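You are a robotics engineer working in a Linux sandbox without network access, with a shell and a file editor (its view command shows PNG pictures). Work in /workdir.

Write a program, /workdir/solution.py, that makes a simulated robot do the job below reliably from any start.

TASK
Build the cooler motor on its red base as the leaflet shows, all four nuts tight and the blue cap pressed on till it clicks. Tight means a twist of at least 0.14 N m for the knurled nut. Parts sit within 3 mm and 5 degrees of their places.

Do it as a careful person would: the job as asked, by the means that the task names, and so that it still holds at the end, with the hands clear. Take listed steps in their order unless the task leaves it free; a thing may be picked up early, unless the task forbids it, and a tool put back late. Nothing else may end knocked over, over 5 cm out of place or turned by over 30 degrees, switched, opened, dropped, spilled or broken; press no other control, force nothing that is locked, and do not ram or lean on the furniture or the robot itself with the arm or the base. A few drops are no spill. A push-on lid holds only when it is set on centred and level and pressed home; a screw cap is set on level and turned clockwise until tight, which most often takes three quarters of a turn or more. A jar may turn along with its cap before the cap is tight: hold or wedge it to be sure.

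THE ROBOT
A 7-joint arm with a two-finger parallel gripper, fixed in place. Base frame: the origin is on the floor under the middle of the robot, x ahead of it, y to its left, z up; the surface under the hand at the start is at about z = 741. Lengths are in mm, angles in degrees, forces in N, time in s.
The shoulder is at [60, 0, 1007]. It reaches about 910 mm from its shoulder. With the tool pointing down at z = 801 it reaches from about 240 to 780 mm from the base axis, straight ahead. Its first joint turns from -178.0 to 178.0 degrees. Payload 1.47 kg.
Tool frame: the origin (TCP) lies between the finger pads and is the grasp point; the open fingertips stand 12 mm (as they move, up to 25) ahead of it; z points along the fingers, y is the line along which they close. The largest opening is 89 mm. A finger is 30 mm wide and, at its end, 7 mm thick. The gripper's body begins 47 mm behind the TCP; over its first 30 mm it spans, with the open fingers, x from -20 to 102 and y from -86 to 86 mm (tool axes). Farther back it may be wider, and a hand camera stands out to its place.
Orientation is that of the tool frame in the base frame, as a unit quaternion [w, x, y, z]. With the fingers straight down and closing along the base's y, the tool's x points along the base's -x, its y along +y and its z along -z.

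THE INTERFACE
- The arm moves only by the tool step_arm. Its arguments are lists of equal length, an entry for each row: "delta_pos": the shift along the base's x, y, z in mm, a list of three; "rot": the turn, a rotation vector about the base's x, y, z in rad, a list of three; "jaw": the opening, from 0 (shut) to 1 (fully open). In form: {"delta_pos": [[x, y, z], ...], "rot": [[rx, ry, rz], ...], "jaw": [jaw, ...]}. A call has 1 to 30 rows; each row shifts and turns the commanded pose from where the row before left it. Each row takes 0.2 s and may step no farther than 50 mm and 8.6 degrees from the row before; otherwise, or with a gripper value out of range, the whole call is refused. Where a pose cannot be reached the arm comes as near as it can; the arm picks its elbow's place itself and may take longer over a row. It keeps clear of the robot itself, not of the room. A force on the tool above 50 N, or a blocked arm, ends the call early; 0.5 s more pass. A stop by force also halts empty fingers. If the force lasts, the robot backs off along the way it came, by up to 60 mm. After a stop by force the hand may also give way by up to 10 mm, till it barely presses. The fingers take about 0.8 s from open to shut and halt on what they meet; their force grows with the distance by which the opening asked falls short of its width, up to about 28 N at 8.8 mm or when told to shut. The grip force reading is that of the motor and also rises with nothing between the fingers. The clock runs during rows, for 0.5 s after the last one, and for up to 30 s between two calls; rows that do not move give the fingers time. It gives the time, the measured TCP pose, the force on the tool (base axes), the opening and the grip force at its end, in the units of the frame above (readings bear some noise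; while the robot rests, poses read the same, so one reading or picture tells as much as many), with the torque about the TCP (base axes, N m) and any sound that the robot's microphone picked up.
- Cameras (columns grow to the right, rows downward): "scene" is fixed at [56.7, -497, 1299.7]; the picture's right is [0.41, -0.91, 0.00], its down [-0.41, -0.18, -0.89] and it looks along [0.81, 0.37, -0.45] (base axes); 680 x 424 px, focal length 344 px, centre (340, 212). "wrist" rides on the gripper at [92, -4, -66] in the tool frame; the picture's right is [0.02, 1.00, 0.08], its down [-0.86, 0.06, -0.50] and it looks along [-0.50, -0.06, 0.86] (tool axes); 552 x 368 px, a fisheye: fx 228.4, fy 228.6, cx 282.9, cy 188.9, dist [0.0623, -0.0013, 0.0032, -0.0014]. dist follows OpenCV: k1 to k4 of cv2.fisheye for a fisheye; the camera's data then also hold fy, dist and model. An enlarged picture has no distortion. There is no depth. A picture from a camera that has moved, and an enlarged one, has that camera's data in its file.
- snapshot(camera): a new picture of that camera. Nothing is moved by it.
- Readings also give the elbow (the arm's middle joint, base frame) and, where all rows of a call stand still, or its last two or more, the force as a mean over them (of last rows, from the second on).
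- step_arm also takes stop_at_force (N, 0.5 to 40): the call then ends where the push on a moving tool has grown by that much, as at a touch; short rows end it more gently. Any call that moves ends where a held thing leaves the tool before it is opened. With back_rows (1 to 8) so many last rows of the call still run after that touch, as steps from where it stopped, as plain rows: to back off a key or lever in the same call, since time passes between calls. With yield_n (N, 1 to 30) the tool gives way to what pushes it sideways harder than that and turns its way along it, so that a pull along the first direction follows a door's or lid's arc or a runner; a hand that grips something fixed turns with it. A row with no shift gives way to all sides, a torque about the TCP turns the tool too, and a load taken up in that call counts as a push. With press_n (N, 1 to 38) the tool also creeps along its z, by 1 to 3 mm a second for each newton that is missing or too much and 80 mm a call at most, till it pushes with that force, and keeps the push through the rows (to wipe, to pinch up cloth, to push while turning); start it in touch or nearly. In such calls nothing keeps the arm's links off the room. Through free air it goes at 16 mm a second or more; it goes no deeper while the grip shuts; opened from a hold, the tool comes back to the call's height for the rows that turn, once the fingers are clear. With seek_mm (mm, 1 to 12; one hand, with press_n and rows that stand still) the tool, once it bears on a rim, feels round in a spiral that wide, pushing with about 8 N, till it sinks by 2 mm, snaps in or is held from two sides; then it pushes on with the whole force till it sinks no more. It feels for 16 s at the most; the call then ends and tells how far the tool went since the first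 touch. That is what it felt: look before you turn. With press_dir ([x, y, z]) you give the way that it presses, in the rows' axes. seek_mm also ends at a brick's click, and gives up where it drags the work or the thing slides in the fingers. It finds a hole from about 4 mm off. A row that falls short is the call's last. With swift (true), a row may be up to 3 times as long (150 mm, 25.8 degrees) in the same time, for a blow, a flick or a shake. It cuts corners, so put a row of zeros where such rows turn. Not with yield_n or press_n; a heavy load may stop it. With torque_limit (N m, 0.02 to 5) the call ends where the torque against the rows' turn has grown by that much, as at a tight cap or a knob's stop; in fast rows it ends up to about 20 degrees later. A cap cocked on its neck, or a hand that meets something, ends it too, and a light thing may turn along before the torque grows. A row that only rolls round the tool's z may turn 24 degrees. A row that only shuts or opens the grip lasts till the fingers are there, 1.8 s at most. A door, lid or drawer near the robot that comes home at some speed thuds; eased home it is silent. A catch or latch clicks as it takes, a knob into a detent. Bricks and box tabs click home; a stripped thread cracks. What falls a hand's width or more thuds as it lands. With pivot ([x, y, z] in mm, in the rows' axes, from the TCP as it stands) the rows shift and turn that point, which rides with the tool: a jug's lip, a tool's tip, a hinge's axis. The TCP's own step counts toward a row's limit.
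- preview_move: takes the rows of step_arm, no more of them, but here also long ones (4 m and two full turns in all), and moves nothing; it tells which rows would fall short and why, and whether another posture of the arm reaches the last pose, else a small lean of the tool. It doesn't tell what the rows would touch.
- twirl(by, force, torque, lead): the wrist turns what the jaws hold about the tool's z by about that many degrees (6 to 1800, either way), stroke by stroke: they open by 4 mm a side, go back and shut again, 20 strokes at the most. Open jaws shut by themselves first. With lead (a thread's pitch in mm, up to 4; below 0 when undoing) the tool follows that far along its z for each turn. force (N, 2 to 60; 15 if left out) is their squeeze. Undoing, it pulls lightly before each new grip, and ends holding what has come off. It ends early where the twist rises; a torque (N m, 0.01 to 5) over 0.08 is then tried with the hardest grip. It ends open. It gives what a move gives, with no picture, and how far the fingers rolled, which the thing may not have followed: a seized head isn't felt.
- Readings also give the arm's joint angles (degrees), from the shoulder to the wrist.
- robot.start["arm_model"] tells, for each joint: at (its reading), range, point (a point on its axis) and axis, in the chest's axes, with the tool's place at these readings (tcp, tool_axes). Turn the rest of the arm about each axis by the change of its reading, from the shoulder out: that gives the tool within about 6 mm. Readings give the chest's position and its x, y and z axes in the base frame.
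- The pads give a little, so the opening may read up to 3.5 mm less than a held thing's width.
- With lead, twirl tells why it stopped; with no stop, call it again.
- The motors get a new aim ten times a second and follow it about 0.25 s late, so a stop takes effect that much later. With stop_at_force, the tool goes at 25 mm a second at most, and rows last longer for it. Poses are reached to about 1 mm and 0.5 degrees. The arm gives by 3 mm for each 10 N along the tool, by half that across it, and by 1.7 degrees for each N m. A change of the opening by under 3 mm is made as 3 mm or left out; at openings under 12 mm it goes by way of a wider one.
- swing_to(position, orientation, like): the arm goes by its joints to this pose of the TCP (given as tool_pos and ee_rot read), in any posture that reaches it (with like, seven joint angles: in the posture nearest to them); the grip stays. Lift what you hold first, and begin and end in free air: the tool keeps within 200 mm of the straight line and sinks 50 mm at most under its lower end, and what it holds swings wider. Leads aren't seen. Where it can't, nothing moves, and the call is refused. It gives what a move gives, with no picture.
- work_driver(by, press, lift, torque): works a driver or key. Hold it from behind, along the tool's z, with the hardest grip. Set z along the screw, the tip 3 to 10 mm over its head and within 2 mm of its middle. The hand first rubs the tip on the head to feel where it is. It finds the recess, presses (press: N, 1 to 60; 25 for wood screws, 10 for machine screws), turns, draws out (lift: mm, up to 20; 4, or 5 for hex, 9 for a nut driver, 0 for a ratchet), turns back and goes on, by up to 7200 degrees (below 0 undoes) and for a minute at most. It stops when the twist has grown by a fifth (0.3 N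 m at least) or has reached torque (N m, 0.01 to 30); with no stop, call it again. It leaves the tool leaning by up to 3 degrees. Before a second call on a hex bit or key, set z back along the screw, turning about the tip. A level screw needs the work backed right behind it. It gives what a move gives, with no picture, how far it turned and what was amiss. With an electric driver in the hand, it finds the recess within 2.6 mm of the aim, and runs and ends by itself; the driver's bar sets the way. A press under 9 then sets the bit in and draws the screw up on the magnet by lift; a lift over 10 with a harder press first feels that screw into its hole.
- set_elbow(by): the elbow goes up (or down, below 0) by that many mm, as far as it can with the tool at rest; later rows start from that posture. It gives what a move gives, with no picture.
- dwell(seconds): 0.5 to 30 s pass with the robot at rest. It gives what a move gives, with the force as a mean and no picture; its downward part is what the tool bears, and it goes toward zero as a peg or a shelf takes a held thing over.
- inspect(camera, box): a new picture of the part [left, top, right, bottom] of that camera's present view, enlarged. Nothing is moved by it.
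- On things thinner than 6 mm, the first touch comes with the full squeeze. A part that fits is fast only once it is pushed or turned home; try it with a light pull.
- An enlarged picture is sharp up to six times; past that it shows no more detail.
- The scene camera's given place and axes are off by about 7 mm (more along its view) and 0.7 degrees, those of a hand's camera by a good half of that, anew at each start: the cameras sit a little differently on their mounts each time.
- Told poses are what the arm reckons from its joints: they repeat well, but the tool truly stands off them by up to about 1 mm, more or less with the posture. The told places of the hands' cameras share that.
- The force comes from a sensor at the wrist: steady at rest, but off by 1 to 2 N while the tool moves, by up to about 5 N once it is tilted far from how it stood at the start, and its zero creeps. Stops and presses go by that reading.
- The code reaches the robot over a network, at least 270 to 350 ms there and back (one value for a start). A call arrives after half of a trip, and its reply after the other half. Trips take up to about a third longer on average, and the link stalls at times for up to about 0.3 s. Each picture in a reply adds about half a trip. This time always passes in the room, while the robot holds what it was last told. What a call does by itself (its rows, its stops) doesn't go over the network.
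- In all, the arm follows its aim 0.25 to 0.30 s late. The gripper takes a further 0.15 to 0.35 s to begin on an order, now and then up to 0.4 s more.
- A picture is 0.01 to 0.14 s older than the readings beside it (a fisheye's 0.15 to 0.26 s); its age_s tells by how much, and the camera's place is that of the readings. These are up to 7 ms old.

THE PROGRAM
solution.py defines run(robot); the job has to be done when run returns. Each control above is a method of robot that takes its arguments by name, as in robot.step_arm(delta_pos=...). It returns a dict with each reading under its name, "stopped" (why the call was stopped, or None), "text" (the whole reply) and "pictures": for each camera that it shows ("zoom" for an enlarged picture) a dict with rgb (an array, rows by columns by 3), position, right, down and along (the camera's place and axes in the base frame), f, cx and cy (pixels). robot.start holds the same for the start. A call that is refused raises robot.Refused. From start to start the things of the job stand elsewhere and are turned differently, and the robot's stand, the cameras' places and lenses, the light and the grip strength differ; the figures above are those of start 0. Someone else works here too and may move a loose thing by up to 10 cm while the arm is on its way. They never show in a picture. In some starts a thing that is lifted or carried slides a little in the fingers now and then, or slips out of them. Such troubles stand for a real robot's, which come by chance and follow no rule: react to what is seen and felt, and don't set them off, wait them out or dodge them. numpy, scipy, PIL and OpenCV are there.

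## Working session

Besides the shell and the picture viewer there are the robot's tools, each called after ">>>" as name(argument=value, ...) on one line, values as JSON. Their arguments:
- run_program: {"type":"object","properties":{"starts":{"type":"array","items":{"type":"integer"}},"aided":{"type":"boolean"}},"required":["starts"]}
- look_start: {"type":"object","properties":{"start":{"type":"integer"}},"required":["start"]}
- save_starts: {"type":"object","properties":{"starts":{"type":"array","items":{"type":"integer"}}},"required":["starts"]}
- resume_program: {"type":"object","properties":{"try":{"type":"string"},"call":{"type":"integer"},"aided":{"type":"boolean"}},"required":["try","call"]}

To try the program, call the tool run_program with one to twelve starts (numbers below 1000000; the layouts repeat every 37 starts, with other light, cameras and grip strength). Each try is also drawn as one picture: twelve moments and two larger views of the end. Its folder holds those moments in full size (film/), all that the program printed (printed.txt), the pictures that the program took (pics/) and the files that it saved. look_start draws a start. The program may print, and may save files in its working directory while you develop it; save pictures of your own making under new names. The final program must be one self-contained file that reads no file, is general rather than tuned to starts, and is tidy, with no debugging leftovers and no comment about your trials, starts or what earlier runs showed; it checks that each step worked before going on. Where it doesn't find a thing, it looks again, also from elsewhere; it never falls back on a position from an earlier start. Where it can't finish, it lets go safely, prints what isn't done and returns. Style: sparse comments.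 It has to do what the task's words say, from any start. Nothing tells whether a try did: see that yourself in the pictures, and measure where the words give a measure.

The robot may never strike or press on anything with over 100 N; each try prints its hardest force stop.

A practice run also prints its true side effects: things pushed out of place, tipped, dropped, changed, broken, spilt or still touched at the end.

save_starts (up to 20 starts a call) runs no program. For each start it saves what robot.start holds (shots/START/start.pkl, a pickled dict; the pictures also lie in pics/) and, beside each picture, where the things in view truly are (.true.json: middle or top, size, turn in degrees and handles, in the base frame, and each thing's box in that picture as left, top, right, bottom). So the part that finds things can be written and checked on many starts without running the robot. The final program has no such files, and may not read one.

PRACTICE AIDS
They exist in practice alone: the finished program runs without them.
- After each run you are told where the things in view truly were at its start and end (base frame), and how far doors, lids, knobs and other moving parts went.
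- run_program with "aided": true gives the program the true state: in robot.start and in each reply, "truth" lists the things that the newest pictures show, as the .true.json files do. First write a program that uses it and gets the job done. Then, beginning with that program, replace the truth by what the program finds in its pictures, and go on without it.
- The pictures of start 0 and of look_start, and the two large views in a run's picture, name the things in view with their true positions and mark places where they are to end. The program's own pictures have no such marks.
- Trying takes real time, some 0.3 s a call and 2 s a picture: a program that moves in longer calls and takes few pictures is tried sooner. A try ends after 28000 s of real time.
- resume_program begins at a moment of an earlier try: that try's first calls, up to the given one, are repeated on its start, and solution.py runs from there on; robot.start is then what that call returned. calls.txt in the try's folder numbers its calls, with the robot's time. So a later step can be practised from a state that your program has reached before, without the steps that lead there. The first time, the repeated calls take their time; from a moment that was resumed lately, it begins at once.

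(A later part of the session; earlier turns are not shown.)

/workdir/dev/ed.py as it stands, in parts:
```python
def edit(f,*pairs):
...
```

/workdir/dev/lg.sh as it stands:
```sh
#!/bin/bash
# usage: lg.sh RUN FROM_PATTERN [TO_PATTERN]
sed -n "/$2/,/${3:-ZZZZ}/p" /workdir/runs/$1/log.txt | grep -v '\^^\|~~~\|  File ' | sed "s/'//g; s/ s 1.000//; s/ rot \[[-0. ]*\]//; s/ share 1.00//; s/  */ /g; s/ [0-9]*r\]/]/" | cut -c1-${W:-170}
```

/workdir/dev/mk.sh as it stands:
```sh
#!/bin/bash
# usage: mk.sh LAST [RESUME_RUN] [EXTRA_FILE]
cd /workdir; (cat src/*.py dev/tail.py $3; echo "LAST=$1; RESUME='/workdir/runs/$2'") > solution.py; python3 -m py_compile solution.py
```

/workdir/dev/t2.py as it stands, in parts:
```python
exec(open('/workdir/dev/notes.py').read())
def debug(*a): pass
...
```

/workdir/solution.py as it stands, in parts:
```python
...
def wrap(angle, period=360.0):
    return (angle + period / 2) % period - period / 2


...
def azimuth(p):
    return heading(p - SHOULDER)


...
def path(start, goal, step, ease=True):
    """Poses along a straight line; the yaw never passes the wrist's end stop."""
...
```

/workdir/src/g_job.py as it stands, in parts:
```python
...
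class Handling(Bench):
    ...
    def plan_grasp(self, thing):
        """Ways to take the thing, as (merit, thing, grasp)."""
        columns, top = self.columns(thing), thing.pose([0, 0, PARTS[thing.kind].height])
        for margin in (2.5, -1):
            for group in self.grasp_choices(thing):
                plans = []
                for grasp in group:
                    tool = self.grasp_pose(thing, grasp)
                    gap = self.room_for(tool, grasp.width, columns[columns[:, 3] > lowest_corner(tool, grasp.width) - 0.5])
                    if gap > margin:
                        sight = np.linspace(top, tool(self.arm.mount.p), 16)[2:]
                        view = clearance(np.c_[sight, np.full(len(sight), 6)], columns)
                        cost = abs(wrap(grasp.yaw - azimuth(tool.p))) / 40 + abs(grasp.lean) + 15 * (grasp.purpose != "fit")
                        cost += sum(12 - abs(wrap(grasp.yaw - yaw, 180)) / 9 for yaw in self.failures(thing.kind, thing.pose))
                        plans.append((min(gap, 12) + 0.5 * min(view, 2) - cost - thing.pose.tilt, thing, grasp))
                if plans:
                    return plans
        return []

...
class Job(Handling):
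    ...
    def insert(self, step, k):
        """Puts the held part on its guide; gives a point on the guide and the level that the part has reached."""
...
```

```bash
cd /workdir && sed -n 430,820p src/g_job.py; cat dev/tail.py
```

```text
    def check_load(self):
        """Follows a part that has slid in the fingers; tells whether it has."""
        load = self.load
        if not self.holding():
            raise Lost(f"the {load.kind} slipped out of the fingers")
        seen = self.in_hand(load.seen)
        marks = load.shape.edges[:, :3]
        if seen.score < 0.75 * load.seen.score or np.abs(seen(marks) - load.seen(marks)).max() > 1.2:
            seen = max(seen, self.in_hand(load.seen, 9, range(-16, 17, 4)), key=lambda pose: pose.score)
            log("SLID", seen.p - load.seen.p, np.degrees(rotvec(seen.R @ load.seen.R.T)), seen.score, load.seen.score)
            if seen.score < 0.2 * load.seen.score:
                raise Trouble(f"the {load.kind} has shifted in the fingers")
            if seen.score > max(SEEN, 0.5 * load.seen.score):
                load.pose, load.seen = seen @ load.seen.inverse() @ load.pose, seen
                return True
        return False

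    def pick(self, thing, grasp):
        arm, kind, part, before = self.arm, thing.kind, PARTS[thing.kind], thing.pose
        log("pick", kind, thing.pose.p, round(thing.pose.tilt), *grasp)
        self.refuted.append((kind, before([0, 0, part.height / 2]), grasp.yaw))
        arm.jaw = opening(grasp.width) / FULL_OPEN
        self.travel(self.viewpoint(before([0, 0, part.height / 2]), tool_axes(grasp.yaw, grasp.lean)))
        self.spot(thing, 8)
        turned = np.degrees(rotvec(thing.pose.R @ before.R.T)[2])
        tool = self.grasp_pose(thing, grasp._replace(yaw=grasp.yaw + turned))
        self.travel(tool.shifted((part.height - part.grip + 8 if thing.pose.tilt < 45 else 25) * UP))
        if arm.feel(tool.p, 5, 4) and arm.tool.p[2] > tool.p[2] + 3:
            raise Lost(f"something is in the way of the {kind}")
        held, shape = self.spot(thing, 3).inverse() @ thing.pose, shape_of(kind, thing.pose)
        if thing.pose.tilt > 45 or kind == "stator":
            across = held.R[:, np.abs(held.R[1]).argmax()]
            held = held.turned(aligning(across, unit(across * (0, 1, 0))), shape.middle)
        held.p[1] -= held(shape.middle)[1]
        self.load = Thing(kind, held)
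        self.load.width, self.load.shape = grasp.width, shape
        self.things.remove(thing)
        arm.grip(0)
        log("grip", arm.width, arm.reply["grasp_force"], arm.force, held.p)
        if not self.holding():
            self.let_go()
            raise Lost(f"the fingers did not close on the {kind}")
        self.load.seen = self.in_hand(held)
        self.refuted.pop()

    def fetch(self, kind):
        """Ends with the upright hand on an upright part of this kind; awkward or lying parts are moved first."""
        for _ in range(5):
            plans = [plan for thing in self.loose(kind) for plan in self.plan_grasp(thing)]
            if not plans:
                raise Lost(f"no {kind} is found within reach")
            _, thing, grasp = max(plans, key=lambda plan: plan[0])
            self.pick(thing, grasp)
            if grasp.purpose == "fit":
                return
            self.set_down(thing.pose.tilt > 45 and grasp.purpose == "move")
        raise Trouble(f"the {kind} would not stand up")

    def free_places(self, kind, lying):
        """Open places on the table within easy reach, the best first."""
        columns, radii = self.columns(), range(600, 701, 25) if lying else range(440, 661, 25)
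        places = np.array([at_height(SHOULDER + r * along(a), self.table) for r in radii for a in range(-45, 46, 3)])
        places = places[places[:, 0] > 450]
        gaps = side_gaps(places, columns) - 0.5 * (columns[:, 3] - self.table)
        room = 100 if kind == "rotor" else PARTS[kind].radius + 35
        merit = np.minimum(gaps.min(1), room) - 0.06 * np.linalg.norm(places - self.arm.tool.p, axis=1)
        return [places[i] for i in np.argsort(-merit)[:30] if gaps[i].min() > room - 30]

    def plan_set_down(self, lying):
        """The tool's pose at which the load rests in its stand or on a free place, lying ready to be stood up."""
        load, kind, held = self.load, self.load.kind, self.load.pose
        stands = self.loose("stand") if kind == "rotor" and not lying else []
        tilt, height = LYING[kind][1:3] if lying else (0, 0)
        axis = self.arm.aim.R @ held.R[:, 2]
        R0 = aligning(axis, turn(UP, heading(axis)) @ turn((0, 1, 0), tilt) @ UP) @ self.arm.aim.R
        columns, best = self.columns(*stands), (-50.0, None)
        for place in [stand.pose.p + UP for stand in stands] or self.free_places(kind, lying):
            for spin in range(-150, 151, 10):
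                R = turn(UP, azimuth(place) + spin - heading(R0[:, 0])) @ R0
                tool = Pose(place + height * self.scale * UP - R @ held.p, R)
                tool = tool.shifted(at_height(place - (tool @ held)([0, 0, PARTS[kind].height / 2]), 0))
                gap = self.room_for(tool, load.width, columns)
                merit = min(gap, 10) - abs(wrap(tool.yaw - self.arm.aim.yaw)) / 200 - abs(spin) / 100
                if lying and gap > 0:
                    thing = Thing(kind, tool @ held)
                    rooms = [min(self.room_for(self.grasp_pose(thing, grasp), grasp.width, columns), 10)
                             - abs(wrap(grasp.yaw - azimuth(place))) / 15 for grasp in self.righting(thing)]
                    merit += max(rooms + [-10]) - 10
                if gap > 0 and merit > best[0]:
                    best = merit, tool
            if best[0] > 5:
                break
        if best[1] is None:
            raise Trouble(f"there is no place to set the {kind} down")
        return best[1]

    def set_down(self, lying):
        arm, load = self.arm, self.load
        into_stand = load.kind == "rotor" and not lying
        over = (32 if into_stand else 20) * UP
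        tool = self.plan_set_down(lying)
        self.carry(tool.shifted(over))
        with contextlib.suppress(Trouble):
            if self.check_load():
                tool = self.plan_set_down(lying)
                self.carry(tool.shifted(over))
        for nudge in [(0, 0, 0)] + into_stand * [3.5 * along(tool.yaw + a) for a in (0, 180, 90, 270)]:
            if arm.width < 2.5:
                raise Lost(f"the {load.kind} slipped out of the fingers")
            if any(nudge):
                arm.follow(tool.shifted(over + nudge))
            arm.feel(tool.p + nudge - 1.5 * UP, 3, 2.5)
            log("set down", (tool @ load.pose).p, arm.tool.p - tool.p, arm.reply["joint angles"], arm.force)
            if arm.tool.p[2] < tool.p[2] + 8:
                break
        self.let_go()
        self.things.append(Thing(load.kind, tool @ load.pose))
        if into_stand:
            arm.go(arm.aim.p - 50 * tool.R[:, 2], step=20)

    def let_go(self):
        self.arm.grip(min(FULL_OPEN, max(self.arm.width, self.load.width) + 7))
        self.load = None


# ---------------------------------------------------------------- building the motor

PRESS = 42.0  # N
TIGHT = 0.14  # N m
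PRESSED = ("bearing", "cap")
NUT_GRIP = 6.0
STROKE = 160.0
# Where to try for a guide, in mm outwards and sideways of where it is seen; a touch shoves the arm outwards.
NUDGES = [(-0.5, 0), (-2, 0), (-0.7, 1.5), (-0.7, -1.5), (1.2, 0)]


class Job(Handling):
    def locate_tip(self, guide, k):
        """Where the top of a stud or of the shaft is."""
        guess = Pose(self.axis(k, STUD_TOP if guide == "stud" else SHAFT_TOP), s=self.scale)
        reach = 1.2 if guide == "stud" else 8
        view = self.arm.look(guess.p, 10 + reach)
        found = fit([view], SHAPES[guide], search(view, SHAPES[guide], [guess], reach)[1], [3, 3, 0, 0, 0, 0, 0.02], reach=0.5)
        note(guide, view, SHAPES[guide], found, guess)
        return found.p if found.score > SEEN else guess.p

    def working_axes(self, k):
        """The upright tool, turned so that its fingers stay clear of the studs and the shaft."""
        if k is None:
            return self.square_axes()
        outward = azimuth(self.base.p)
        diagonal = heading(self.axis(k) - self.base.p)
        turns = (-25, 0, 25, 152, 208) if "rotor" in self.done else (0, 90, 180, 270)
        return tool_axes(outward + min((wrap(diagonal + a - outward) for a in turns), key=abs))

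    def fitting_axes(self, k):
        """The tool's axes at which the load stands upright and square to the base."""
        held, period = self.load.pose, PARTS[self.load.kind].period
        R = tool_axes(azimuth(self.base.p)) if period else self.working_axes(k)
        R = aligning(R @ held.R[:, 2], UP) @ R
        return turn(UP, wrap(self.base.yaw - heading(R @ held.R[:, 0]), period)) @ R if period else R

    def load_level(self):
        if not self.holding():
            raise Lost(f"the {self.load.kind} left the fingers")
        return self.level((self.arm.tool @ self.load.pose).p)

    def lower(self, step, entry, centre, R):
        """Lowers the held part at entry and leads it on towards centre, helping it over edges with a light push."""
        arm = self.arm

        def place(level):
            share = np.clip((step.mouth - 6 - level) / 20, 0, 1)
            return at_height(entry + share * (centre - entry), self.height(level)) - R @ self.load.pose.p

        above = Pose(place(step.mouth + 4), R)
        arm.follow(Pose(at_height(above.p, max(above.p[2], arm.aim.p[2])), R), above)
        bends = [level for level in (step.mouth - 6, step.mouth - 26) if level > step.release + 3]
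        for level in bends + [step.release - 1.2]:
            while self.load_level() > level + 2.5:
                arm.feel(place(level), 6)
                reached = self.load_level()
                log("down", level, reached, (arm.tool.p - place(level))[:2], arm.force - arm.zero)
                if reached > level + 2.5:
                    arm.push(11, place(max(reached - 8, step.release))[2])
                    log("PUSHED", self.load_level())
                    if self.load_level() > max(reached - 7, level + 2.5):
                        return self.load_level()
        return self.load_level()

    def find_guide(self, step, k, R):
        """Looks at the motor; gives points on the guide's line at its mouth and at its foot."""
        self.hover(R)
        entry = self.axis(k) if step.guide == "seat" else self.locate_tip(step.guide, k)
        return entry, entry if step.guide == "stud" or "upper bearing" in self.done else self.axis(k)

    def insert(self, step, k):
        """Puts the held part on its guide; gives a point on the guide and the level that the part has reached."""
        arm = self.arm
        entry, centre = self.find_guide(step, k, self.fitting_axes(k))
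        for nudge in NUDGES:
            nudge = turn(UP, azimuth(entry)) @ (*(NUDGES[0] if self.check_load() else nudge), 0)
            if self.load.pose.tilt < 175:
                raise Trouble(f"the {step.kind} sits askew in the fingers")
            level = self.lower(step, entry + nudge, centre + nudge / 2, self.fitting_axes(k))
            if level < step.caught:
                return centre, level
            arm.lift((step.mouth + 5 - level) * self.scale, 8)
        raise Trouble(f"the {step.kind} does not find its guide")

    def press_home(self, step, k, centre, level):
        """Pushes the part down from that level with the fingertips; gives how far it then stands above its place."""
        arm, part = self.arm, PARTS[step.kind]
        straddle = {"seat": 0, "stud": 8.5, "shaft": 15}[step.guide]
        width = {"stator": 62, "bracket": 32, "cap": 0}.get(step.kind, straddle) * self.scale
        top = at_height(centre, self.height(step.home + part.height) + finger_tip(width))
        top -= (step.guide == "seat") * AHEAD * self.working_axes(k)[:, 0]
        over = top + (level - step.home + 5) * self.scale * UP
        if arm.aim.p[2] < over[2]:
            arm.go(at_height(arm.aim.p, over[2]))
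        arm.grip(width)
        arm.follow(Pose(at_height(over, arm.aim.p[2]), self.working_axes(k)))
        floor = top[2] - 4 if step.kind in PRESSED else top[2] + 1
        if not arm.feel(top - 4 * UP, 6) and arm.tool.p[2] < top[2] - 3:
            return -4.0
        return arm.push(PRESS, floor) - top[2]

    def seat(self, step, k, centre, level):
        """Lets go of the part and makes sure that it is home, by sight or else by touch."""
        arm, gap = self.arm, None
        if self.load is not None:
            self.let_go()
        for press in (step.kind in PRESSED or level > step.release + 2.5, True):
            if press:
                gap = self.press_home(step, k, centre, level)
                arm.lift(4)
                arm.grip(arm.width + 8)
            arm.lift(50)
            seen = self.offset_in_place(step, k)
            log("seat", level, gap, seen, arm.sounds)
            if gap is None and seen is not None and seen < 2.2:
                return
            if gap is not None and gap < -1.3 and seen is None:
                raise Lost(f"the {step.kind} is not on its guide")
            if gap is not None and gap < 2.2 and (step.kind != "cap" or "snap" in arm.sounds or "click" in arm.sounds):
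                return
            level = step.mouth if gap is None else step.home + gap
        raise Stuck(f"the {step.kind} does not go home")

    def tighten(self, step, k, centre, level):
        """Runs the nut down in long strokes, then tightens it slowly with the fingers away from the shaft."""
        arm, outward, width = self.arm, azimuth(centre), PARTS["nut"].width * self.scale
        held, self.load = self.load, None

        def hand(level):
            return at_height(centre, self.height(max(level, step.home) + NUT_GRIP) + finger_tip(width))

        def regrip(yaw):
            arm.jaw = (width + 5.5) / FULL_OPEN
            raised = Pose(hand(max(level, step.home + 4)), tool_axes(lean_and_yaw(arm.aim)[1]))
            poses = [arm.aim, raised] + roll(raised, yaw, raised.p)
            goal = Pose(hand(level), poses[-1].R)
            arm.rows(poses + [goal])
            log("regrip", arm.tool.p - goal.p, arm.force, arm.twist, arm.reply["joint angles"])
            if norm(arm.tool.p - goal.p) > 0.9:
                arm.lost_aim()
                arm.follow(goal)

        if held is None:
            level = step.home + 2
            arm.grip(width + 5.5)
            arm.go(at_height(centre, arm.aim.p[2]))
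            arm.feel(hand(level), 5)
        if held is None or norm(held.pose.p[:2]) > 1.5 or held.pose.tilt < 178:
            regrip(outward + STROKE)
        for _ in range(14):
            yaw, arm.jaw = lean_and_yaw(arm.aim)[1], 0.0
            lower = hand(level - (yaw - outward + STROKE) / 360) - hand(level)
            stopped = arm.rows([arm.aim] + roll(arm.aim, outward - STROKE, arm.aim.p + lower), torque_limit=0.11)
            level -= (yaw - lean_and_yaw(arm.tool)[1]) / 360
            log("stroke", level, bool(stopped), arm.tool.p - hand(level), arm.force, arm.twist, arm.width)
            if abs(arm.width - width) > 3.5:
                raise Lost("the nut is not on its stud")
            if stopped or level < step.home - 1.5:
                regrip(outward + wrap(heading(centre - self.base.p) - outward, 180) + 50)
                if self.twist_home():
                    arm.grip(width + 5.5)
                    arm.lift(30)
                    seen = self.offset_in_place(step, k)
                    if seen is not None and 3 < seen < 6.5 and level > step.home + 2:
                        raise Stuck("the nut has seized on its stud")
                    return
            regrip(outward + STROKE)
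        raise Stuck("the nut does not get tight")

    def twist_home(self):
        """Turns the nut on in small steps; tells whether the twist, read at rest, has reached that of a tight nut."""
        arm = self.arm
        zero, most = arm.twist, 0.0
        arm.grip(0)
        for _ in range(20):
            arm.rows(roll(arm.aim, lean_and_yaw(arm.aim)[1] - 4, arm.aim.p))
            most = max(most, arm.twist - zero)
            log("twist", lean_and_yaw(arm.tool)[1], arm.twist - zero, arm.force, arm.width, arm.reply["grasp_force"])
            if most > TIGHT + 0.045:
                break
        return most > TIGHT + 0.015

    def offset_in_place(self, step, k):
        """How far above its place the camera sees the part on its guide; None if it isn't there."""
        part, shape = PARTS[step.kind], SHAPES[step.kind]
        guess = upright(self.axis(k, step.home), self.base.yaw, self.scale)
        view = self.arm.look(guess([0, 0, part.height * 0.6]), max(part.radius, part.height * 0.42) + 12)
        frame = turn(UP, heading(view.camera.p - guess.p))
        guesses = [guess.shifted(frame @ (0, y, z)) for y in (0, -0.5, 0.5, -1, 1) for z in np.arange(-2, 9, 0.5)]
        found = fit([view], shape, search(view, shape, guesses, 0.2)[1], [0.1, 1, 3, 0, 0, 1, 0], frame)
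        note("fitted " + step.kind, view, shape, found, guess)
        return found.p[2] - guess.p[2] if found.score > SEEN else None

    def fit_part(self, name, k):
        step, maybe_on = STEPS[name], False
        finish = self.tighten if step.kind == "nut" else self.seat
        for tries_left in range(7, -1, -1):
            try:
                if maybe_on:
                    finish(step, k, self.find_guide(step, k, self.working_axes(k))[1], step.mouth)
                else:
                    self.fetch(step.kind)
                    self.arm.sounds = ""
                    finish(step, k, *self.insert(step, k))
                self.done.append(name)
                return
            except Trouble as trouble:
                log("TROUBLE", trouble)
                if isinstance(trouble, Stuck) or not tries_left:
                    raise
                over_guide = norm((self.arm.tool.p - self.axis(k))[:2]) < 30
                self.empty_hand()
                self.look_again(step.kind)
                maybe_on = over_guide and not maybe_on and self.missing(step.kind) > 0

    def empty_hand(self):
        """Sets down whatever loose part the hand still holds, or lets go of a fitted one."""
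        arm = self.arm
        if self.load is not None and arm.width > 2.5:
            try:
                self.set_down(self.load.shape.soft)
            except Trouble:
                if self.load is not None and arm.width > 2.5:
                    arm.feel(at_height(arm.aim.p, self.table + 25), 4)
        self.load = None
        if arm.jaw == 0:
            arm.grip(arm.width + 7)

    def steps(self):
        studs = sorted(range(4), key=lambda k: -norm(self.axis(k) - SHOULDER))
        return [(name, k) for name, step in STEPS.items() for k in (studs if step.guide == "stud" else [None])]

    def build(self):
        for tries_left in (2, 1, 0):
            try:
                self.prepare()
                break
            except Trouble:
                if not tries_left:
                    raise
        for name, k in self.steps():
            self.fit_part(name, k)

    def left_to_do(self):
        counts = {name: (4 if step.guide == "stud" else 1) - self.done.count(name) for name, step in STEPS.items()}
        return ", ".join(f"{count} x {name}" for name, count in counts.items() if count)

    def retire(self):
        self.empty_hand()
        self.travel(Pose((430, 0, self.table + 300), tool_axes(0)))


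def run(robot):
    job = Job(robot)
    try:
        job.build()
        print("The motor is built.")
    except Trouble as trouble:
        print(f"Stopped: {trouble}. Not done: {job.left_to_do()}.")
    with contextlib.suppress(Trouble):
        job.retire()
import pickle,os,time,traceback
np.set_printoptions(suppress=True,precision=2,linewidth=200)
LOG=open('log.txt','w'); NOTES=[]; CALLS=[0]; T0=time.time(); SIM=[0]
def log(*a):
    print('[%d %.0fs %.0fr]'%(CALLS[0],SIM[0],time.time()-T0),*[round(float(x),3) if isinstance(x,float) else x for x in a],file=LOG,flush=True)
KEPT=open('kept.pkl','wb'); NOTEF=open('notes.pkl','wb')
def keep(tag,views): pickle.dump((tag,[packv(v) for v in views]),KEPT); KEPT.flush()
def debug(*a): pass
def packv(v): return dict(pic=dict(rgb=cv2.imencode('.png',v.rgb)[1],f=v.f,cx=v.c[0]+.5,cy=v.c[1]+.5),tool=v.tool.__dict__,mount=v.mount.__dict__,w=v.width)
def note(tag,view,shape,found,guess):
    log('  #%d'%len(NOTES),tag,'score %.2f share %.2f'%(found.score,found.share),'d(tool)',(found.p-guess.p)@view.tool.R,'s %.3f'%(found.s/guess.s),'rot',np.degrees(rotvec(found.R@guess.R.T))@view.tool.R)
    NOTES.append(0); pickle.dump((tag,packv(view),shape.__dict__,found.__dict__,guess.__dict__),NOTEF); NOTEF.flush()
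class Spy:
    def __init__(s,r): s.r=r; s.start=r.start; s.Refused=r.Refused
    def __getattr__(s,n):
        def f(**k):
            o=getattr(s.r,n)(**k); CALLS[0]+=1; SIM[0]=o.get('time',SIM[0])
            extra={a:b for a,b in o.items() if b is not None and a not in ('time','tool_pos','ee_rot','wrist_force','mean force','torque','grip_width','grasp_force','joint angles','elbow','chest position','chest axes','text','pictures','truth')}
            extra={a:str(b)[:70] for a,b in extra.items() if not any(w in a for w in ('times;','so far','joints allow','taken','stopped in'))}
            if extra and 'as much as was asked' not in o['text']: log('     *',extra)
            elif len(extra)>1: log('     *',extra)
            return o
        return f
def enc(x):
    if isinstance(x,Pose): return ('P',x.__dict__)
    if isinstance(x,Thing): return ('T',{k:enc(v) for k,v in x.__dict__.items() if k!='shape'})
    if isinstance(x,list): return [enc(v) for v in x]
    return x
def dec(x):
    if isinstance(x,tuple) and len(x)==2 and isinstance(x[0],str) and x[0] in ('P','T'):
        o=object.__new__(Pose if x[0]=='P' else Thing); o.__dict__.update({k:dec(v) for k,v in x[1].items()}); return o
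    if isinstance(x,list): return [dec(v) for v in x]
    return x
def run(robot):
    job=Job(Spy(robot)); states={}; log(time.strftime('%X'))
    try:
        if robot.start['time']>1:
            st=pickle.load(open(RESUME+'/states.pkl','rb')); st=st[min(st,key=lambda t:abs(t-robot.start['time']))]
            job.arm.mount,job.arm.told_mount=dec(st.pop('mounts')); job.arm.slant=st.pop('slant',(0,0)); job.__dict__.update({k:dec(v) for k,v in st.items()})
        else:
            job.prepare()
        for name,k in job.steps()[len(job.done):LAST]:
            job.arm.weigh()
            states[SIM[0]]=dict({k:enc(v) for k,v in job.__dict__.items() if k!='arm'},mounts=enc([job.arm.mount,job.arm.told_mount]),slant=job.arm.slant)
            pickle.dump(states,open('states.pkl','wb'))
            log('=====',name,k,__import__('resource').getrusage(0).ru_maxrss//1000,'MB')
            job.fit_part(name,k)
        log('ALL DONE')
    except Exception: log(traceback.format_exc())
    try: job.retire()
    except Exception: log(traceback.format_exc())
    log(time.strftime('%X'),'cpu',time.process_time(),'MB',__import__('resource').getrusage(0).ru_maxrss//1000)
```

```bash
cd /workdir && cat src/c_shapes.py src/e_find.py; nproc; free -g; uptime
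```

```text
# ---------------------------------------------------------------- the parts, in mm at scale 1

PITCH = 32.0
STUD_TOP = 103.8
SEAT_TOP = 26.1
CORNERS = [(PITCH, PITCH), (-PITCH, PITCH), (-PITCH, -PITCH), (PITCH, -PITCH)]
DIAGONAL, ACROSS = along(45), along(135)

PLATE_EDGES = repeated(4, line((59.7, -44, 12.3), (59.7, 44, 12.3), (1, 0, 0), RED, 16),
                       ring(15.2, 12.3, RED, (44.5, 44.5), 4, (0, 90)))
STUD_TIPS = repeated(4, ring(1.9, STUD_TOP, ANY, CORNERS[0], 16))

SHAPES = {
    "plate": Shape([PLATE_EDGES, ring(16.6, 26.1, DARK, n=30), ring(19.85, 25.6, BRIGHT, n=30)]),
    "base": Shape([PLATE_EDGES, STUD_TIPS, ring(16.6, 26.1, DARK), ring(19.85, 25.6, BRIGHT)]),
    "stud": Shape([ring(1.9, 0, ANY), ring(2.9, -1.0, ANY)], [(0, 0, 2.9, -14, -2, ANY)], [(0, 0, 1.9, -9, 0)]),
    "shaft": Shape([ring(4.3, 0, ANY), ring(5.82, -1.5, ANY)], solids=[(0, 0, 4.3, -9, 0)]),
    "stand": Shape([ring(33.3, 17.9, RED, n=60), ring(8.6, 17.9, DARK, n=16)]),
    "board": Shape([repeated(2, line((45.7, -85, 9.5), (45.7, 85, 9.5), (1, 0, 0), RED, 30),
                             line((-45, 85.3, 9.5), (45, 85.3, 9.5), (0, 1, 0), RED, 20))]),
    "bearing": Shape([ring(13.0, 9.6, DARK, n=60), ring(8.66, 9.6, BRIGHT), ring(6.0, 8.3, DARK, n=24),
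                      ring(15.5, 8.6, BRIGHT, n=24)]),
    "spacer": Shape([ring(3.25, 25.8, DARK), ring(6.15, 26.1, BRIGHT)], [(0, 0, 6.25, 1, 25, ANY)]),
    "stator": Shape([repeated(4, ring(3.55, 29.0, DARK, CORNERS[0], 20)),
                     repeated(4, line((40.2, -31, 29.0), (40.2, 31, 29.0), (1, 0, 0), ANY, 14)),
                     repeated(4, ring(8.7, 29.0, ANY, (31.5, 31.5), 4, (0, 90)))],
                    solids=[(0, 0, 36.5, 29, 38)]),
    "rotor": Shape([ring(4.3, 128.2, ANY, n=24), ring(5.82, 126.7, ANY, n=24), ring(20.2, 40.9, BRIGHT, n=48),
                    ring(22.4, 37, ANY, n=32)],
                   [(0, 0, 5.85, 42, 125, ANY), (0, 0, 22.4, 19, 35, ANY)], [(0, 0, 5.85, 40, 126), (0, 0, 21, 37, 40.5)]),
    "bracket": Shape([repeated(4, ring(3.5, 4.8, NOT_RED, CORNERS[0], 16)),
                      repeated(4, ring(8.4, 5.5, RED, CORNERS[0], 14, (-60, 150))),
                      repeated(4, *[line(22 * DIAGONAL + k * 6.95 * ACROSS + 5.5 * UP,
                                         38 * DIAGONAL + k * 6.95 * ACROSS + 5.5 * UP, k * ACROSS, RED, 5) for k in (1, -1)]),
                      ring(16.85, 13.5, DARK), ring(20.05, 13.1, RED)], solids=[(0, 0, 20.2, 5, 13)]),
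    "nut": Shape([ring(8.8, 11.85, BRIGHT, n=50), ring(3.25, 11.0, DARK, n=24)]),
    "sleeve": Shape([ring(6.1, 16.55, DARK), ring(6.87, 17.3, DARK, n=20), ring(9.2, 16.8, ANY), ring(9.2, 0.2, DARK)],
                    [(0, 0, 9.2, 1, 16, DARK)], [(0, 0, 9.2, 0, 16)]),
    "fan": Shape([ring(6.0, 20.1, DARK), ring(49.9, 2.5, BRIGHT, n=64), ring(14.3, 20.7, BRIGHT),
                  repeated(8, *[line((20, k * 1.05, 10.5), (48, k * 1.05, 10.5), (0, k, 0), BRIGHT, 4) for k in (1, -1)])]),
    "cap": Shape([ring(9.1, 15.6, BRIGHT), ring(10.7, 11.5, ANY), ring(10.6, 0.4, BLUE)],
                 [(0, 0, 10.7, 1, 11, BLUE)], [(0, 0, 10.6, 0, 11.5), (0, 0, 9.1, 0, 15.6)]),
}

# width: where it is gripped; grip: the fingertips' height on it; period: its symmetry, 0 if it is round.
Part = namedtuple("Part", "count radius height width grip period")
PARTS = {
    "board": Part(1, 97, 20, 0, 0, 180),
    "stand": Part(1, 33.5, 18, 0, 0, 0),
    "fan": Part(1, 50, 20.8, 29, 12.5, 45),
    "stator": Part(1, 54, 41, 80.4, 11, 90),
    "bracket": Part(1, 54, 13.6, 40.4, 7, 90),
    "rotor": Part(1, 22.5, 128.2, 11.7, 93, 0),
    "bearing": Part(2, 15.3, 9.75, 30.5, 4, 0),
    "nut": Part(4, 10, 11.85, 19.3, 4.5, 0),
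    "cap": Part(1, 10.7, 18, 21.4, 3, 0),
    "spacer": Part(8, 6.3, 26.6, 12.3, 15, 0),
    "sleeve": Part(1, 9.2, 17.3, 18.4, 6, 0),
}
BOARD_TOP = 9.6
PLATE_TOP = 12.7


def roller(r, z0, z1, sign):
    """The outline of a cylinder that is seen from the side."""
    ends = [ring(r, z, sign, n=20) for z in (z0, z1)]
    ends[0][:, 6:9], ends[1][:, 6:9] = -UP, UP
    middle = (z0 + z1) / 2
    return Shape(ends, [(0, 0, r, z0, middle, sign), (0, 0, r, middle, z1, sign)], [(0, 0, r, z0, z1)], soft=True)


# Parts that can lie on their side: tilt and height of the axis, and where along it the lowest finger corner goes.
Lying = namedtuple("Lying", "shape tilt height corner")
LYING = {
    "rotor": Lying(Shape([ring(22.4, 19.3, ANY), ring(21.2, 40.3, ANY), ring(21.2, 16, ANY, n=20),
                          ring(5.82, 127, ANY, n=14), ring(5.82, 1.2, ANY, n=10)],
                         [(0, 0, 3.3, 46, 84, BRIGHT), (0, 0, 3.3, 84, 126, BRIGHT), (0, 0, 22.4, 19, 37, ANY)],
                         [(0, 0, 22.4, 19.3, 37), (0, 0, 21.2, 16, 40.3), (0, 0, 5.82, 126, 127), (0, 0, 5.82, 1.2, 16)], soft=True),
                   100.3, 28.4, 68),
    "spacer": Lying(roller(5.6, 0.3, 26.3, BRIGHT), 90, 6.25, 18.5),
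    "sleeve": Lying(roller(9.2, 0.4, 16.9, DARK), 90, 9.2, 16),
    "nut": Lying(roller(9.2, 0.3, 11.6, YELLOW), 90, 9.6, 11),
    "cap": Lying(roller(10.2, 0.3, 15.8, BLUE), 90, 10.7, 11.5),
}


def shape_of(kind, pose):
    return LYING[kind].shape if pose.tilt > 45 else SHAPES[kind]


# The leaflet's steps, with heights of each part's underside above that of the base: where it meets its guide (mouth),
# where it is surely on it (caught), how far it is led by the fingers (release) and where it ends (home).
Step = namedtuple("Step", "kind guide mouth caught release home")
SHAFT_TOP = 148.3
STEPS = {
    "lower bearing": Step("bearing", "seat", SEAT_TOP, 25.3, 23.0, 18.3),
    "lower spacer": Step("spacer", "stud", STUD_TOP, 98.0, 19.0, PLATE_TOP),
    "stator": Step("stator", "seat", 92.4, 86.0, 27.9, 27.9),
    "rotor": Step("rotor", "seat", 52.0, 24.0, 20.1, 20.1),
    "upper spacer": Step("spacer", "stud", STUD_TOP, 98.0, 56.9, 56.9),
    "bracket": Step("bracket", "shaft", SHAFT_TOP, 98.0, 83.4, 83.4),
    "upper bearing": Step("bearing", "shaft", SHAFT_TOP, 146.7, 142.0, 89.3),
    "nut": Step("nut", "stud", STUD_TOP, 98.5, 95.5, 89.2),
    "sleeve": Step("sleeve", "shaft", SHAFT_TOP, 145.0, 99.2, 99.2),
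    "fan": Step("fan", "shaft", SHAFT_TOP, 145.0, 116.2, 116.2),
    "cap": Step("cap", "shaft", SHAFT_TOP, 147.0, 141.0, 136.8),
}

# ---------------------------------------------------------------- finding things

def top_view(view, z, step):
    """The picture as seen from straight above at height z, the place of each of its pixels, and which are seen."""
    corners = view.on_plane(np.array([[0, 0], [0, 1], [1, 0], [1, 1]]) * view.rgb.shape[1::-1], z)
    low, high = corners.min(0), corners.max(0)
    x, y = np.meshgrid(np.arange(low[0], high[0], step), np.arange(low[1], high[1], step))
    points = np.stack([x, y, np.full_like(x, z)], -1)
    shrink = step * view.pixels_per_mm(corners.mean(0))
    image = sample(cv2.GaussianBlur(view.rgb.astype(np.float32), (0, 0), max(0.8 * shrink, 0.8)), view.project(points))
    seen = cv2.resize(view.shows(points[::4, ::4]).astype(np.float32), x.shape[::-1]) > 0.99
    return image, points, ndimage.binary_erosion(seen, iterations=2)


def scan(view, shape, poses, step, count):
    """Likely places of the shape anywhere in the picture, as (score, pose); poses give its height and turns."""
    level = poses[0](shape.middle)[2]
    image, points, seen = top_view(view, level, step)
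    slope = np.stack([cv2.Scharr(image, cv2.CV_32F, 1 - k, k, scale=1 / 32) for k in (0, 1)]) * seen[..., None]
    floor = 1.0 + 0.025 * image.mean(2)
    fields = {}
    for sign in {tuple(row) for row in shape.edges[:, 9:]} | {wall[5] for wall in shape.walls}:
        gx, gy = slope @ unit(np.array(sign if any(sign) else BRIGHT, np.float32))
        size = np.sqrt(gx * gx + gy * gy + floor ** 2)
        gx, gy = gx / size, gy / size
        fields[sign] = (-gx, -gy) if any(sign) else (gx * gx - gy * gy, 2 * gx * gy)
    centre = view.on_plane(np.array(view.rgb.shape[1::-1]) / 2, level)
    best, which = np.zeros(seen.shape, np.float32), np.zeros(seen.shape, int)
    for k, pose in enumerate(poses):
        _, uv, normal, signs, _ = shape.seen_in(view, pose.shifted(centre - pose(shape.middle)))
        if len(uv) < 8:
            continue
        flat = view.on_plane(uv, level)
        tx, ty = unit(view.on_plane(uv + normal[:, ::-1] * (1, -1), level) - flat)[:, :2].T
        nx, ny = ty, -tx
        cells = np.round((flat - centre)[:, :2] / step).astype(int)
        half = np.abs(cells).max()
        score = np.zeros_like(best)
        for sign, pair in fields.items():
            mine = (signs == sign).all(1)
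            for field, weight in zip(pair, (nx, ny) if any(sign) else (nx * nx - ny * ny, 2 * nx * ny)):
                kernel = np.zeros((2 * half + 1,) * 2, np.float32)
                np.add.at(kernel, (cells[mine, 1] + half, cells[mine, 0] + half), weight[mine] / len(uv))
                score += cv2.filter2D(field, -1, kernel, borderType=cv2.BORDER_CONSTANT)
        which[score > best] = k
        best = np.maximum(best, score)
    peaks = np.argwhere((best == ndimage.maximum_filter(best, 13)) & (best > 0.2))
    found = []
    for i, j in sorted(peaks, key=lambda ij: -best[tuple(ij)])[:count]:
        pose = poses[which[i, j]]
        found.append((float(best[i, j]), pose.shifted(points[i, j] - pose(shape.middle))))
    return found


def calibrate(views, told, base, table=None):
    """The camera's true mount, the tool's slant and the base's pose, from pictures of the base from several sides."""
    marks = np.array([(k * x, k * y, z) for x, y in CORNERS for k, z in ((1.7, 12.3), (1, STUD_TOP))])

    def unpack(x):
        return told @ Pose(x[:3], from_rotvec(np.radians(x[3:6]))), x[6:8], upright(x[8:11], x[11], x[12] / 100)

    def misfit(x, seen):
        mount, slant, pose = unpack(x)
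        rest = [x[:3] / 4, x[3:8] / 0.4, [0 if table is None else (x[10] - table) / 0.05]]
        for view, points, rays in seen:
            q = view.corrected(mount, slant).camera.inverse()(pose(points))
            rest.append(np.cross(q, rays).ravel() / 0.2)
        return np.concatenate(rest)

    x = np.r_[np.zeros(8), base.p, base.yaw, 100 * base.s]
    for name, points, reach in (("plate", marks[::2], 20), ("base", marks, 3), ("base", marks, 1)):
        mount, slant, base = unpack(x)
        sizes = (0.94, 0.96, 0.98, 1, 1.02, 1.04, 1.06) if name == "plate" else (1,)
        seen = []
        for raw in views:
            view = raw.corrected(mount, slant)
            _, pose = search(view, SHAPES[name], [Pose(base.p, base.R, base.s * k) for k in sizes], reach)
            pose = fit([view], SHAPES[name], pose, [3, 3, 3, 0.5, 0.5, 2, 0], reach=min(reach, 2.5))
            if pose.score > 0.45:
                seen.append((raw, points, unit(view.camera.inverse()(pose(points)))))
        if len(seen) < 5:
            raise Trouble("the base does not show well enough to calibrate the camera")
        result = least_squares(misfit, x, args=(seen,), loss="soft_l1")
        x = result.x
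    log("calibrated", x, 0.2 * float(np.sqrt(np.mean(result.fun[9:] ** 2))))
    if np.sqrt(np.mean(result.fun[9:] ** 2)) > 2:
        raise Trouble("the pictures of the base do not agree")
    return unpack(x)


def colour(view, points):
    points = points[view.shows(points)]
    if not len(points):
        return np.ones(3)
    return np.median(sample(view.rgb, view.project(points)[None])[0], axis=0) + 4


def colour_fits(view, kind, pose):
    """Whether the thing's colour suits its kind."""
    probes = {"plate": (56, 12), "bracket": (18.5, 13.5), "nut": (6.5, 11.8), "cap": (6, 16), "sleeve": (6, 16)}
    if pose.tilt > 45:
        probes = {name: (3, PARTS[name].height / 2) for name in LYING}
    if kind not in probes:
        return True
    r, g, b = colour(view, pose(ring(*probes[kind], ANY)[:, :3]))
    if kind == "nut":
        return g > max(1.1 * b, 0.68 * r) and r > 0.95 * g or b > 215
    if kind == "cap":
        return b > 1.35 * r and b > 1.15 * g
    if kind == "sleeve":
        return g < 0.9 * colour(view, pose.p + ring(24, 0, ANY)[:, :3])[1] and g < np.median(view.rgb[::8, ::8, 1]) + 4
    return (r > 1.3 * g) == (kind in ("plate", "bracket"))


def find_leaflet(views, z):
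    """The two ends of the leaflet's foot: the longest straight step from table to paper."""
    step = 2.0
    x, y = np.meshgrid(np.arange(600, 1100, step), np.arange(-520, 520, step), indexing="ij")
    points = np.stack([x, y, np.full_like(x, z)], -1)
    light, nearest = np.full(x.shape, np.nan, np.float32), np.full(x.shape, np.inf)
    for view in views:
        distance = np.linalg.norm(points - view.camera.p, axis=-1)
        better = view.shows(points) & (distance < nearest)
        light[better] = np.log(sample(view.rgb, view.project(points)).min(-1) + 10.0)[better]
        nearest[better] = distance[better]
    light = ndimage.median_filter(light, 3)
    longest, ends = 250 / step, None
    u, v = np.meshgrid(np.arange(-160, 160, step), np.arange(-480, 480, step), indexing="ij")
    for yaw in np.arange(-45, 45, 1.0):
        grid = np.array([830, 0, z]) + u[..., None] * along(yaw) + v[..., None] * along(yaw + 90)
        image = ndimage.map_coordinates(light, [(grid[..., 0] - 600) / step, (grid[..., 1] + 520) / step],
                                        order=0, cval=np.nan)
        rises = np.minimum(image[7:-2], image[9:]) - np.maximum(image[3:-6], image[:-9]) > 0.25
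        rises = ndimage.binary_closing(rises, np.ones((1, 8)))
        runs, count = ndimage.label(rises, [[0, 0, 0], [1, 1, 1], [0, 0, 0]])
        for rows, columns in ndimage.find_objects(runs):
            if columns.stop - columns.start > longest:
                longest = columns.stop - columns.start
                ends = grid[rows.start + 5, [columns.start, columns.stop - 1]]
    return ends

2
               total        used        free      shared  buff/cache   available
Mem:               3           0           3           0           0           3
Swap:              0           0           0
 23:24:03 up  7:54,  0 users,  load average: 0.05, 0.36, 0.42
```

```bash
cd /workdir && cat > /tmp/e.py <<'EOF'
import sys; sys.path.insert(0,'/workdir/dev')
from ed import edit
edit('src/g_job.py',
'''                        cost = abs(wrap(grasp.yaw - azimuth(tool.p))) / 40 + abs(grasp.lean) + 15 * (grasp.purpose != "fit")
''','''                        cost = abs(wrap(grasp.yaw - azimuth(tool.p))) / 40 + abs(grasp.lean)
                        cost += (grasp.purpose == "move") * (15 + 0.7 * thing.pose.tilt)
''')
EOF
cat dev/ed.py; python3 /tmp/e.py; grep -n 'purpose == "move") \*' src/g_job.py; dev/mk.sh 20; tail -1 solution.py
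```

```text
def edit(f,*pairs):
    p='/workdir/'+(f if '/' in f else 'src/'+f); s=open(p).read()
    for a,b in zip(pairs[::2],pairs[1::2]):
        if isinstance(a,tuple):
            i=s.index(a[0]); j=s.index(a[1],i) if a[1] else len(s); s=s[:i]+b+s[j:]
        else:
            assert s.count(a)==1,(s.count(a),a); s=s.replace(a,b)
    open(p,'w').write(s)
398:                        cost += (grasp.purpose == "move") * (15 + 0.7 * thing.pose.tilt)
LAST=20; RESUME='/workdir/runs/'
```

>>> run_program(starts=[6,10,1,9], aided=true)

```text
start 6: the program ran to its end; ended at 1926 s after 919 calls; force stops 0; side effects: none; picture: runs/023_start6/film.png
truly, at the start (base frame, mm): motor base middle [616.0, -76.0, 783.0], turned -94.0 degrees; sealed bearing middle [754.0, 53.0, 736.0], turned -98.0 degrees; sealed bearing middle [773.0, 166.0, 736.0], turned -110.0 degrees; stud spacer middle [593.0, 161.0, 754.0], turned -115.0 degrees; stud spacer middle [549.0, 131.0, 754.0], turned 38.0 degrees; stud spacer middle [556.0, 100.0, 754.0], turned 18.0 degrees; stud spacer middle [508.0, 58.0, 754.0], turned 127.0 degrees; stud spacer middle [632.0, 148.0, 754.0], turned 66.0 degrees; stud spacer middle [604.0, 102.0, 754.0], turned 137.0 degrees; stud spacer middle [570.0, 76.0, 754.0], turned 145.0 degrees; stud spacer middle [571.0, 25.0, 754.0], turned 61.0 degrees; rewound stator middle [510.0, -215.0, 752.0], turned -133.0 degrees; motor rotor middle [602.0, -412.0, 748.0], turned -139.0 degrees; bearing bracket middle [819.0, -315.0, 738.0], turned -102.0 degrees; shaft sleeve middle [826.0, 229.0, 740.0], turned -110.0 degrees; cooling fan middle [640.0, -249.0, 742.0], turned -69.0 degrees
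truly, at the end (base frame, mm): motor base middle [615.0, -77.0, 783.0], turned -94.0 degrees; stud spacer middle [585.0, -43.0, 801.0], turned 132.0 degrees; stud spacer middle [581.0, -106.0, 801.0], turned 150.0 degrees; stud spacer middle [586.0, -43.0, 757.0], turned -31.0 degrees; rewound stator middle [615.0, -77.0, 779.0], turned -94.0 degrees; motor rotor middle [615.0, -77.0, 814.0], turned 97.0 degrees; cooling fan middle [615.0, -77.0, 857.0], turned -86.0 degrees; knurled nut middle [585.0, -43.0, 825.0], turned 167.0 degrees; knurled nut middle [581.0, -106.0, 825.0], turned -125.0 degrees; shaft cap middle [615.0, -77.0, 877.0], turned -85.0 degrees; peg board middle [575.0, 112.0, 741.0], turned -118.0 degrees

start 10: the program ran to its end; ended at 1466 s after 727 calls; force stops 1, the hardest at 72 N; side effects: none; picture: runs/023_start10/film.png
truly, at the start (base frame, mm): motor base middle [657.0, -85.0, 782.0], turned -89.0 degrees; sealed bearing middle [797.0, -4.0, 736.0], turned -122.0 degrees; sealed bearing middle [773.0, 69.0, 736.0], turned -133.0 degrees; stud spacer middle [591.0, 149.0, 754.0], turned -80.0 degrees; stud spacer middle [566.0, 127.0, 754.0], turned 100.0 degrees; stud spacer middle [572.0, 104.0, 754.0], turned -164.0 degrees; stud spacer middle [576.0, 72.0, 754.0], turned -165.0 degrees; stud spacer middle [616.0, 173.0, 754.0], turned -5.0 degrees; stud spacer middle [617.0, 140.0, 754.0], turned 47.0 degrees; stud spacer middle [629.0, 91.0, 754.0], turned -15.0 degrees; stud spacer middle [602.0, 31.0, 754.0], turned 55.0 degrees; rewound stator middle [597.0, -225.0, 752.0], turned -63.0 degrees; motor rotor middle [448.0, -242.0, 795.0], turned 106.0 degrees; bearing bracket middle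 [737.0, -422.0, 738.0], turned -104.0 degrees; shaft sleeve middle [735.0, 135.0, 740.0], turned -73.0 degrees; cooling fan middle [749.0, -198.0, 742.0], turned -77.0 degrees
truly, at the end (base frame, mm): motor base middle [657.0, -86.0, 782.0], turned -89.0 degrees; stud spacer middle [627.0, -117.0, 799.0], turned -167.0 degrees; stud spacer middle [626.0, -56.0, 799.0], turned 169.0 degrees; stud spacer middle [627.0, -117.0, 757.0], turned -121.0 degrees; stud spacer middle [626.0, -56.0, 757.0], turned -113.0 degrees; rewound stator middle [657.0, -86.0, 778.0], turned 1.0 degrees; motor rotor middle [657.0, -86.0, 812.0], turned 139.0 degrees; bearing bracket middle [657.0, -86.0, 819.0], turned -89.0 degrees; cooling fan middle [657.0, -86.0, 854.0], turned -44.0 degrees; knurled nut middle [626.0, -56.0, 823.0], turned 30.0 degrees; knurled nut middle [627.0, -117.0, 823.0], turned 43.0 degrees; shaft cap middle [657.0, -86.0, 873.0], turned 179.0 degrees; peg board middle [596.0, 104.0, 741.0], turned -98.0 degrees; rotor block middle [447.0, -242.0, 740.0], turned -96.0 degrees

start 1: the program ran to its end; ended at 1565 s after 743 calls; force stops 0; side effects: none; picture: runs/023_start1/film.png
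truly, at the start (base frame, mm): motor base middle [606.0, -10.0, 795.0], turned -92.0 degrees; sealed bearing middle [790.0, 80.0, 748.0], turned -96.0 degrees; sealed bearing middle [721.0, 239.0, 748.0], turned -72.0 degrees; stud spacer middle [591.0, 227.0, 766.0], turned -148.0 degrees; stud spacer middle [583.0, 200.0, 766.0], turned -143.0 degrees; stud spacer middle [571.0, 122.0, 766.0], turned -133.0 degrees; stud spacer middle [586.0, 102.0, 766.0], turned 175.0 degrees; stud spacer middle [626.0, 231.0, 766.0], turned 17.0 degrees; stud spacer middle [622.0, 192.0, 766.0], turned -137.0 degrees; stud spacer middle [609.0, 152.0, 766.0], turned 134.0 degrees; stud spacer middle [638.0, 105.0, 766.0], turned -107.0 degrees; rewound stator middle [471.0, -82.0, 764.0], turned -81.0 degrees; motor rotor middle [604.0, -361.0, 760.0], turned -121.0 degrees; bearing bracket middle [688.0, -221.0, 750.0], turned -92.0 degrees; shaft sleeve middle [727.0, 121.0, 752.0], turned -78.0 degrees; cooling fan middle [779.0, -322.0, 754.0], turned -81.0 degrees
truly, at the end (base frame, mm): motor base middle [605.0, -9.0, 795.0], turned -93.0 degrees; rewound stator middle [605.0, -9.0, 791.0], turned -2.0 degrees; motor rotor middle [605.0, -9.0, 828.0], turned 89.0 degrees; bearing bracket middle [605.0, -9.0, 834.0], turned -93.0 degrees; cooling fan middle [605.0, -9.0, 871.0], turned -47.0 degrees; knurled nut middle [575.0, 24.0, 839.0], turned 158.0 degrees; knurled nut middle [572.0, -40.0, 839.0], turned -128.0 degrees; shaft cap middle [605.0, -9.0, 891.0], turned -91.0 degrees; peg board middle [604.0, 160.0, 753.0], turned -93.0 degrees; rotor block middle [484.0, -279.0, 752.0], turned -167.0 degrees

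start 9: the program ran to its end; ended at 1366 s after 682 calls; force stops 0; side effects: none; picture: runs/023_start9/film.png
truly, at the start (base frame, mm): motor base middle [632.0, 70.0, 792.0], turned -74.0 degrees; sealed bearing middle [793.0, 173.0, 745.0], turned -121.0 degrees; sealed bearing middle [764.0, 136.0, 745.0], turned -81.0 degrees; stud spacer middle [497.0, 292.0, 763.0], turned -178.0 degrees; stud spacer middle [528.0, 232.0, 763.0], turned -127.0 degrees; stud spacer middle [563.0, 213.0, 763.0], turned 38.0 degrees; stud spacer middle [579.0, 176.0, 763.0], turned -166.0 degrees; stud spacer middle [539.0, 300.0, 763.0], turned 48.0 degrees; stud spacer middle [577.0, 283.0, 763.0], turned -59.0 degrees; stud spacer middle [585.0, 243.0, 763.0], turned -127.0 degrees; stud spacer middle [621.0, 205.0, 763.0], turned 81.0 degrees; rewound stator middle [590.0, -64.0, 761.0], turned -79.0 degrees; motor rotor middle [602.0, -223.0, 803.0], turned -84.0 degrees; bearing bracket middle [722.0, -90.0, 747.0], turned -65.0 degrees; shaft sleeve middle [720.0, 234.0, 749.0], turned -62.0 degrees; cooling fan middle [810.0, -215.0, 751.0], turned -85.0 degrees
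truly, at the end (base frame, mm):
```

```bash
cd /workdir; for s in 6 10 1 9; do echo "== $s"; dev/lg.sh 023_start$s . | grep 'TROUBLE\|SLIP\|SLID\|ALL DONE\|Error\|Stuck\|Trouble\|force'; done; python3 dev/st.py 023
```

```text
== 6
[63 138s] SLIP True [538.8 -69.1 934.2] [539.01 -69.72 936.5 ]
[63 138s] TROUBLE the part slipped out of the fingers
[128 274s] SLIP True [608.9 -65.8 946. ] [ 646.89 -110.33 878.96]
[128 274s] TROUBLE the part slipped out of the fingers
[268 558s] SLID [2.47 0.11 5.53] [ 0.01 2.76 -0.17] 0.447 0.623
[308 645s] TROUBLE the arm does not reach its goal
[341 716s] SLID [ 3.21 -0.07 -0.58] [ 0.06 -0.59 -0. ] 0.529 0.673
[350 731s] SLID [-3.4 0.16 2.06] [-0.09 -0.28 0. ] 0.692 0.529
[440 909s] SLID [-12.37 -4.56 10.45] [ 0.02 -5.03 -0.01] 0.276 0.618
[444 919s] TROUBLE the spacer is not where it was
[475 985s] SLID [ 0.62 -1.48 -0.51] [ 0. -0.44 0. ] 0.605 0.197
[489 1015s] SLID [-7.8 0.99 5.38] [ 0.01 0.04 -0. ] 0.132 0.684
[648 1340s] TROUBLE the nut is not where it was
[845 1794s] SLIP True [ 590. -190.7 881.4] [537.44 -69.75 944.27]
[845 1794s] TROUBLE the part slipped out of the fingers
[918 1922s] ALL DONE
== 10
[96 181s] * {stopped: stopped in row 2: the force on the tool passed its limit at 72 N (the }
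[229 435s] SLID [ 0.63 0.1 -0.79] [-0.07 -0.28 0. ] 0.613 0.609
[653 1337s] SLIP True [ 643. -258.3 793.6] [578.61 -90.56 942.68]
[653 1337s] TROUBLE the part slipped out of the fingers
[726 1462s] ALL DONE
== 1
[177 361s] TROUBLE the stator is not where it was
[243 518s] SLID [-1.18 0.07 1.64] [-0.01 -4.44 0. ] 0.469 0.487
[250 533s] TROUBLE the arm does not reach its goal
[742 1562s] ALL DONE
== 9
[681 1362s] ALL DONE
spot bearing 0.66/0.80; spacer 0.16/0.68; stator 0.13/0.64; rotor 0.45/0.62; bracket 0.63/0.72; nut 0.16/0.88; sleeve 0.31/0.51; fan 0.33/0.76; cap 0.61/0.76
hand bearing 0.83/0.87; spacer 0.12/0.76; stator 0.12/0.61; rotor 0.37/0.61; bracket 0.64/0.71; nut 0.76/0.90; sleeve 0.43/0.65; fan 0.58/0.78; cap 0.61/0.68
base  0.73/0.76; lower bearing 0.72/0.77; lower spacer 0.69/0.73; stator 0.69/0.74; rotor 0.71/0.74; upper spacer 0.70/0.72; bracket 0.66/0.70; upper bearing 0.67/0.69; nut 0.53/0.68; sleeve 0.60/0.67; fan 0.61/0.65; cap 0.80/0.82
stud lower spacer 0.00/0.78; upper spacer 0.00/0.76; nut 0.00/0.78
shaft bracket 0.81/0.88; upper bearing 0.89/0.91; sleeve 0.83/0.86; fan 0.89/0.90; cap 0.78/0.81
fitted lower bearing 0.50/0.52; lower spacer 0.49/0.59; stator 0.34/0.46; rotor 0.42/0.51; upper spacer 0.53/0.59; bracket 0.53/0.57; upper bearing 0.30/0.42; nut 0.10/0.66; sleeve 0.38/0.44; fan 0.36/0.66; cap 0.44/0.51
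things board 0.68/0.85; stand 0.65/0.96; fan 0.63/0.67; stator 0.66/0.84; bracket 0.82/0.84; bearing 0.82/0.91; nut 0.81/0.94; cap 0.47/0.73; spacer 0.77/0.88; sleeve 0.66/0.70; rotor 0.50/0.61
lower bearing 4 min [23.55 -0.24 -0.48] max [24.3   0.22  0.67] none [0 0 0]
lower spacer 16 min [17.09  0.04 -2.17] max [22.5   0.04  0.98] none [ 0 15  0]
stator 4 min [26.96  0.13 -0.62] max [31.72  0.13  1.55] none [0 3 0]
rotor 7 min [20.   -0.74 -0.3 ] max [52.   -0.22  4.54] none [0 4 0]
upper spacer 16 min [56.24   nan -1.34] max [57.16   nan  1.07] none [ 0 16  0]
bracket 4 min [83.55   nan -0.83] max [83.84   nan  0.33] none [0 4 0]
upper bearing 5 min [96.55 -0.45 -0.6 ] max [143.84   7.25   1.75] none [0 0 1]
sleeve 4 min [98.74   nan -0.13] max [99.37   nan  0.26] none [0 4 0]
fan 4 min [116.06    nan  -0.24] max [116.75    nan   0.56] none [0 4 0]
cap 4 min [139.94  -0.32   0.07] max [140.43   0.69   2.66] none [0 0 0]
```

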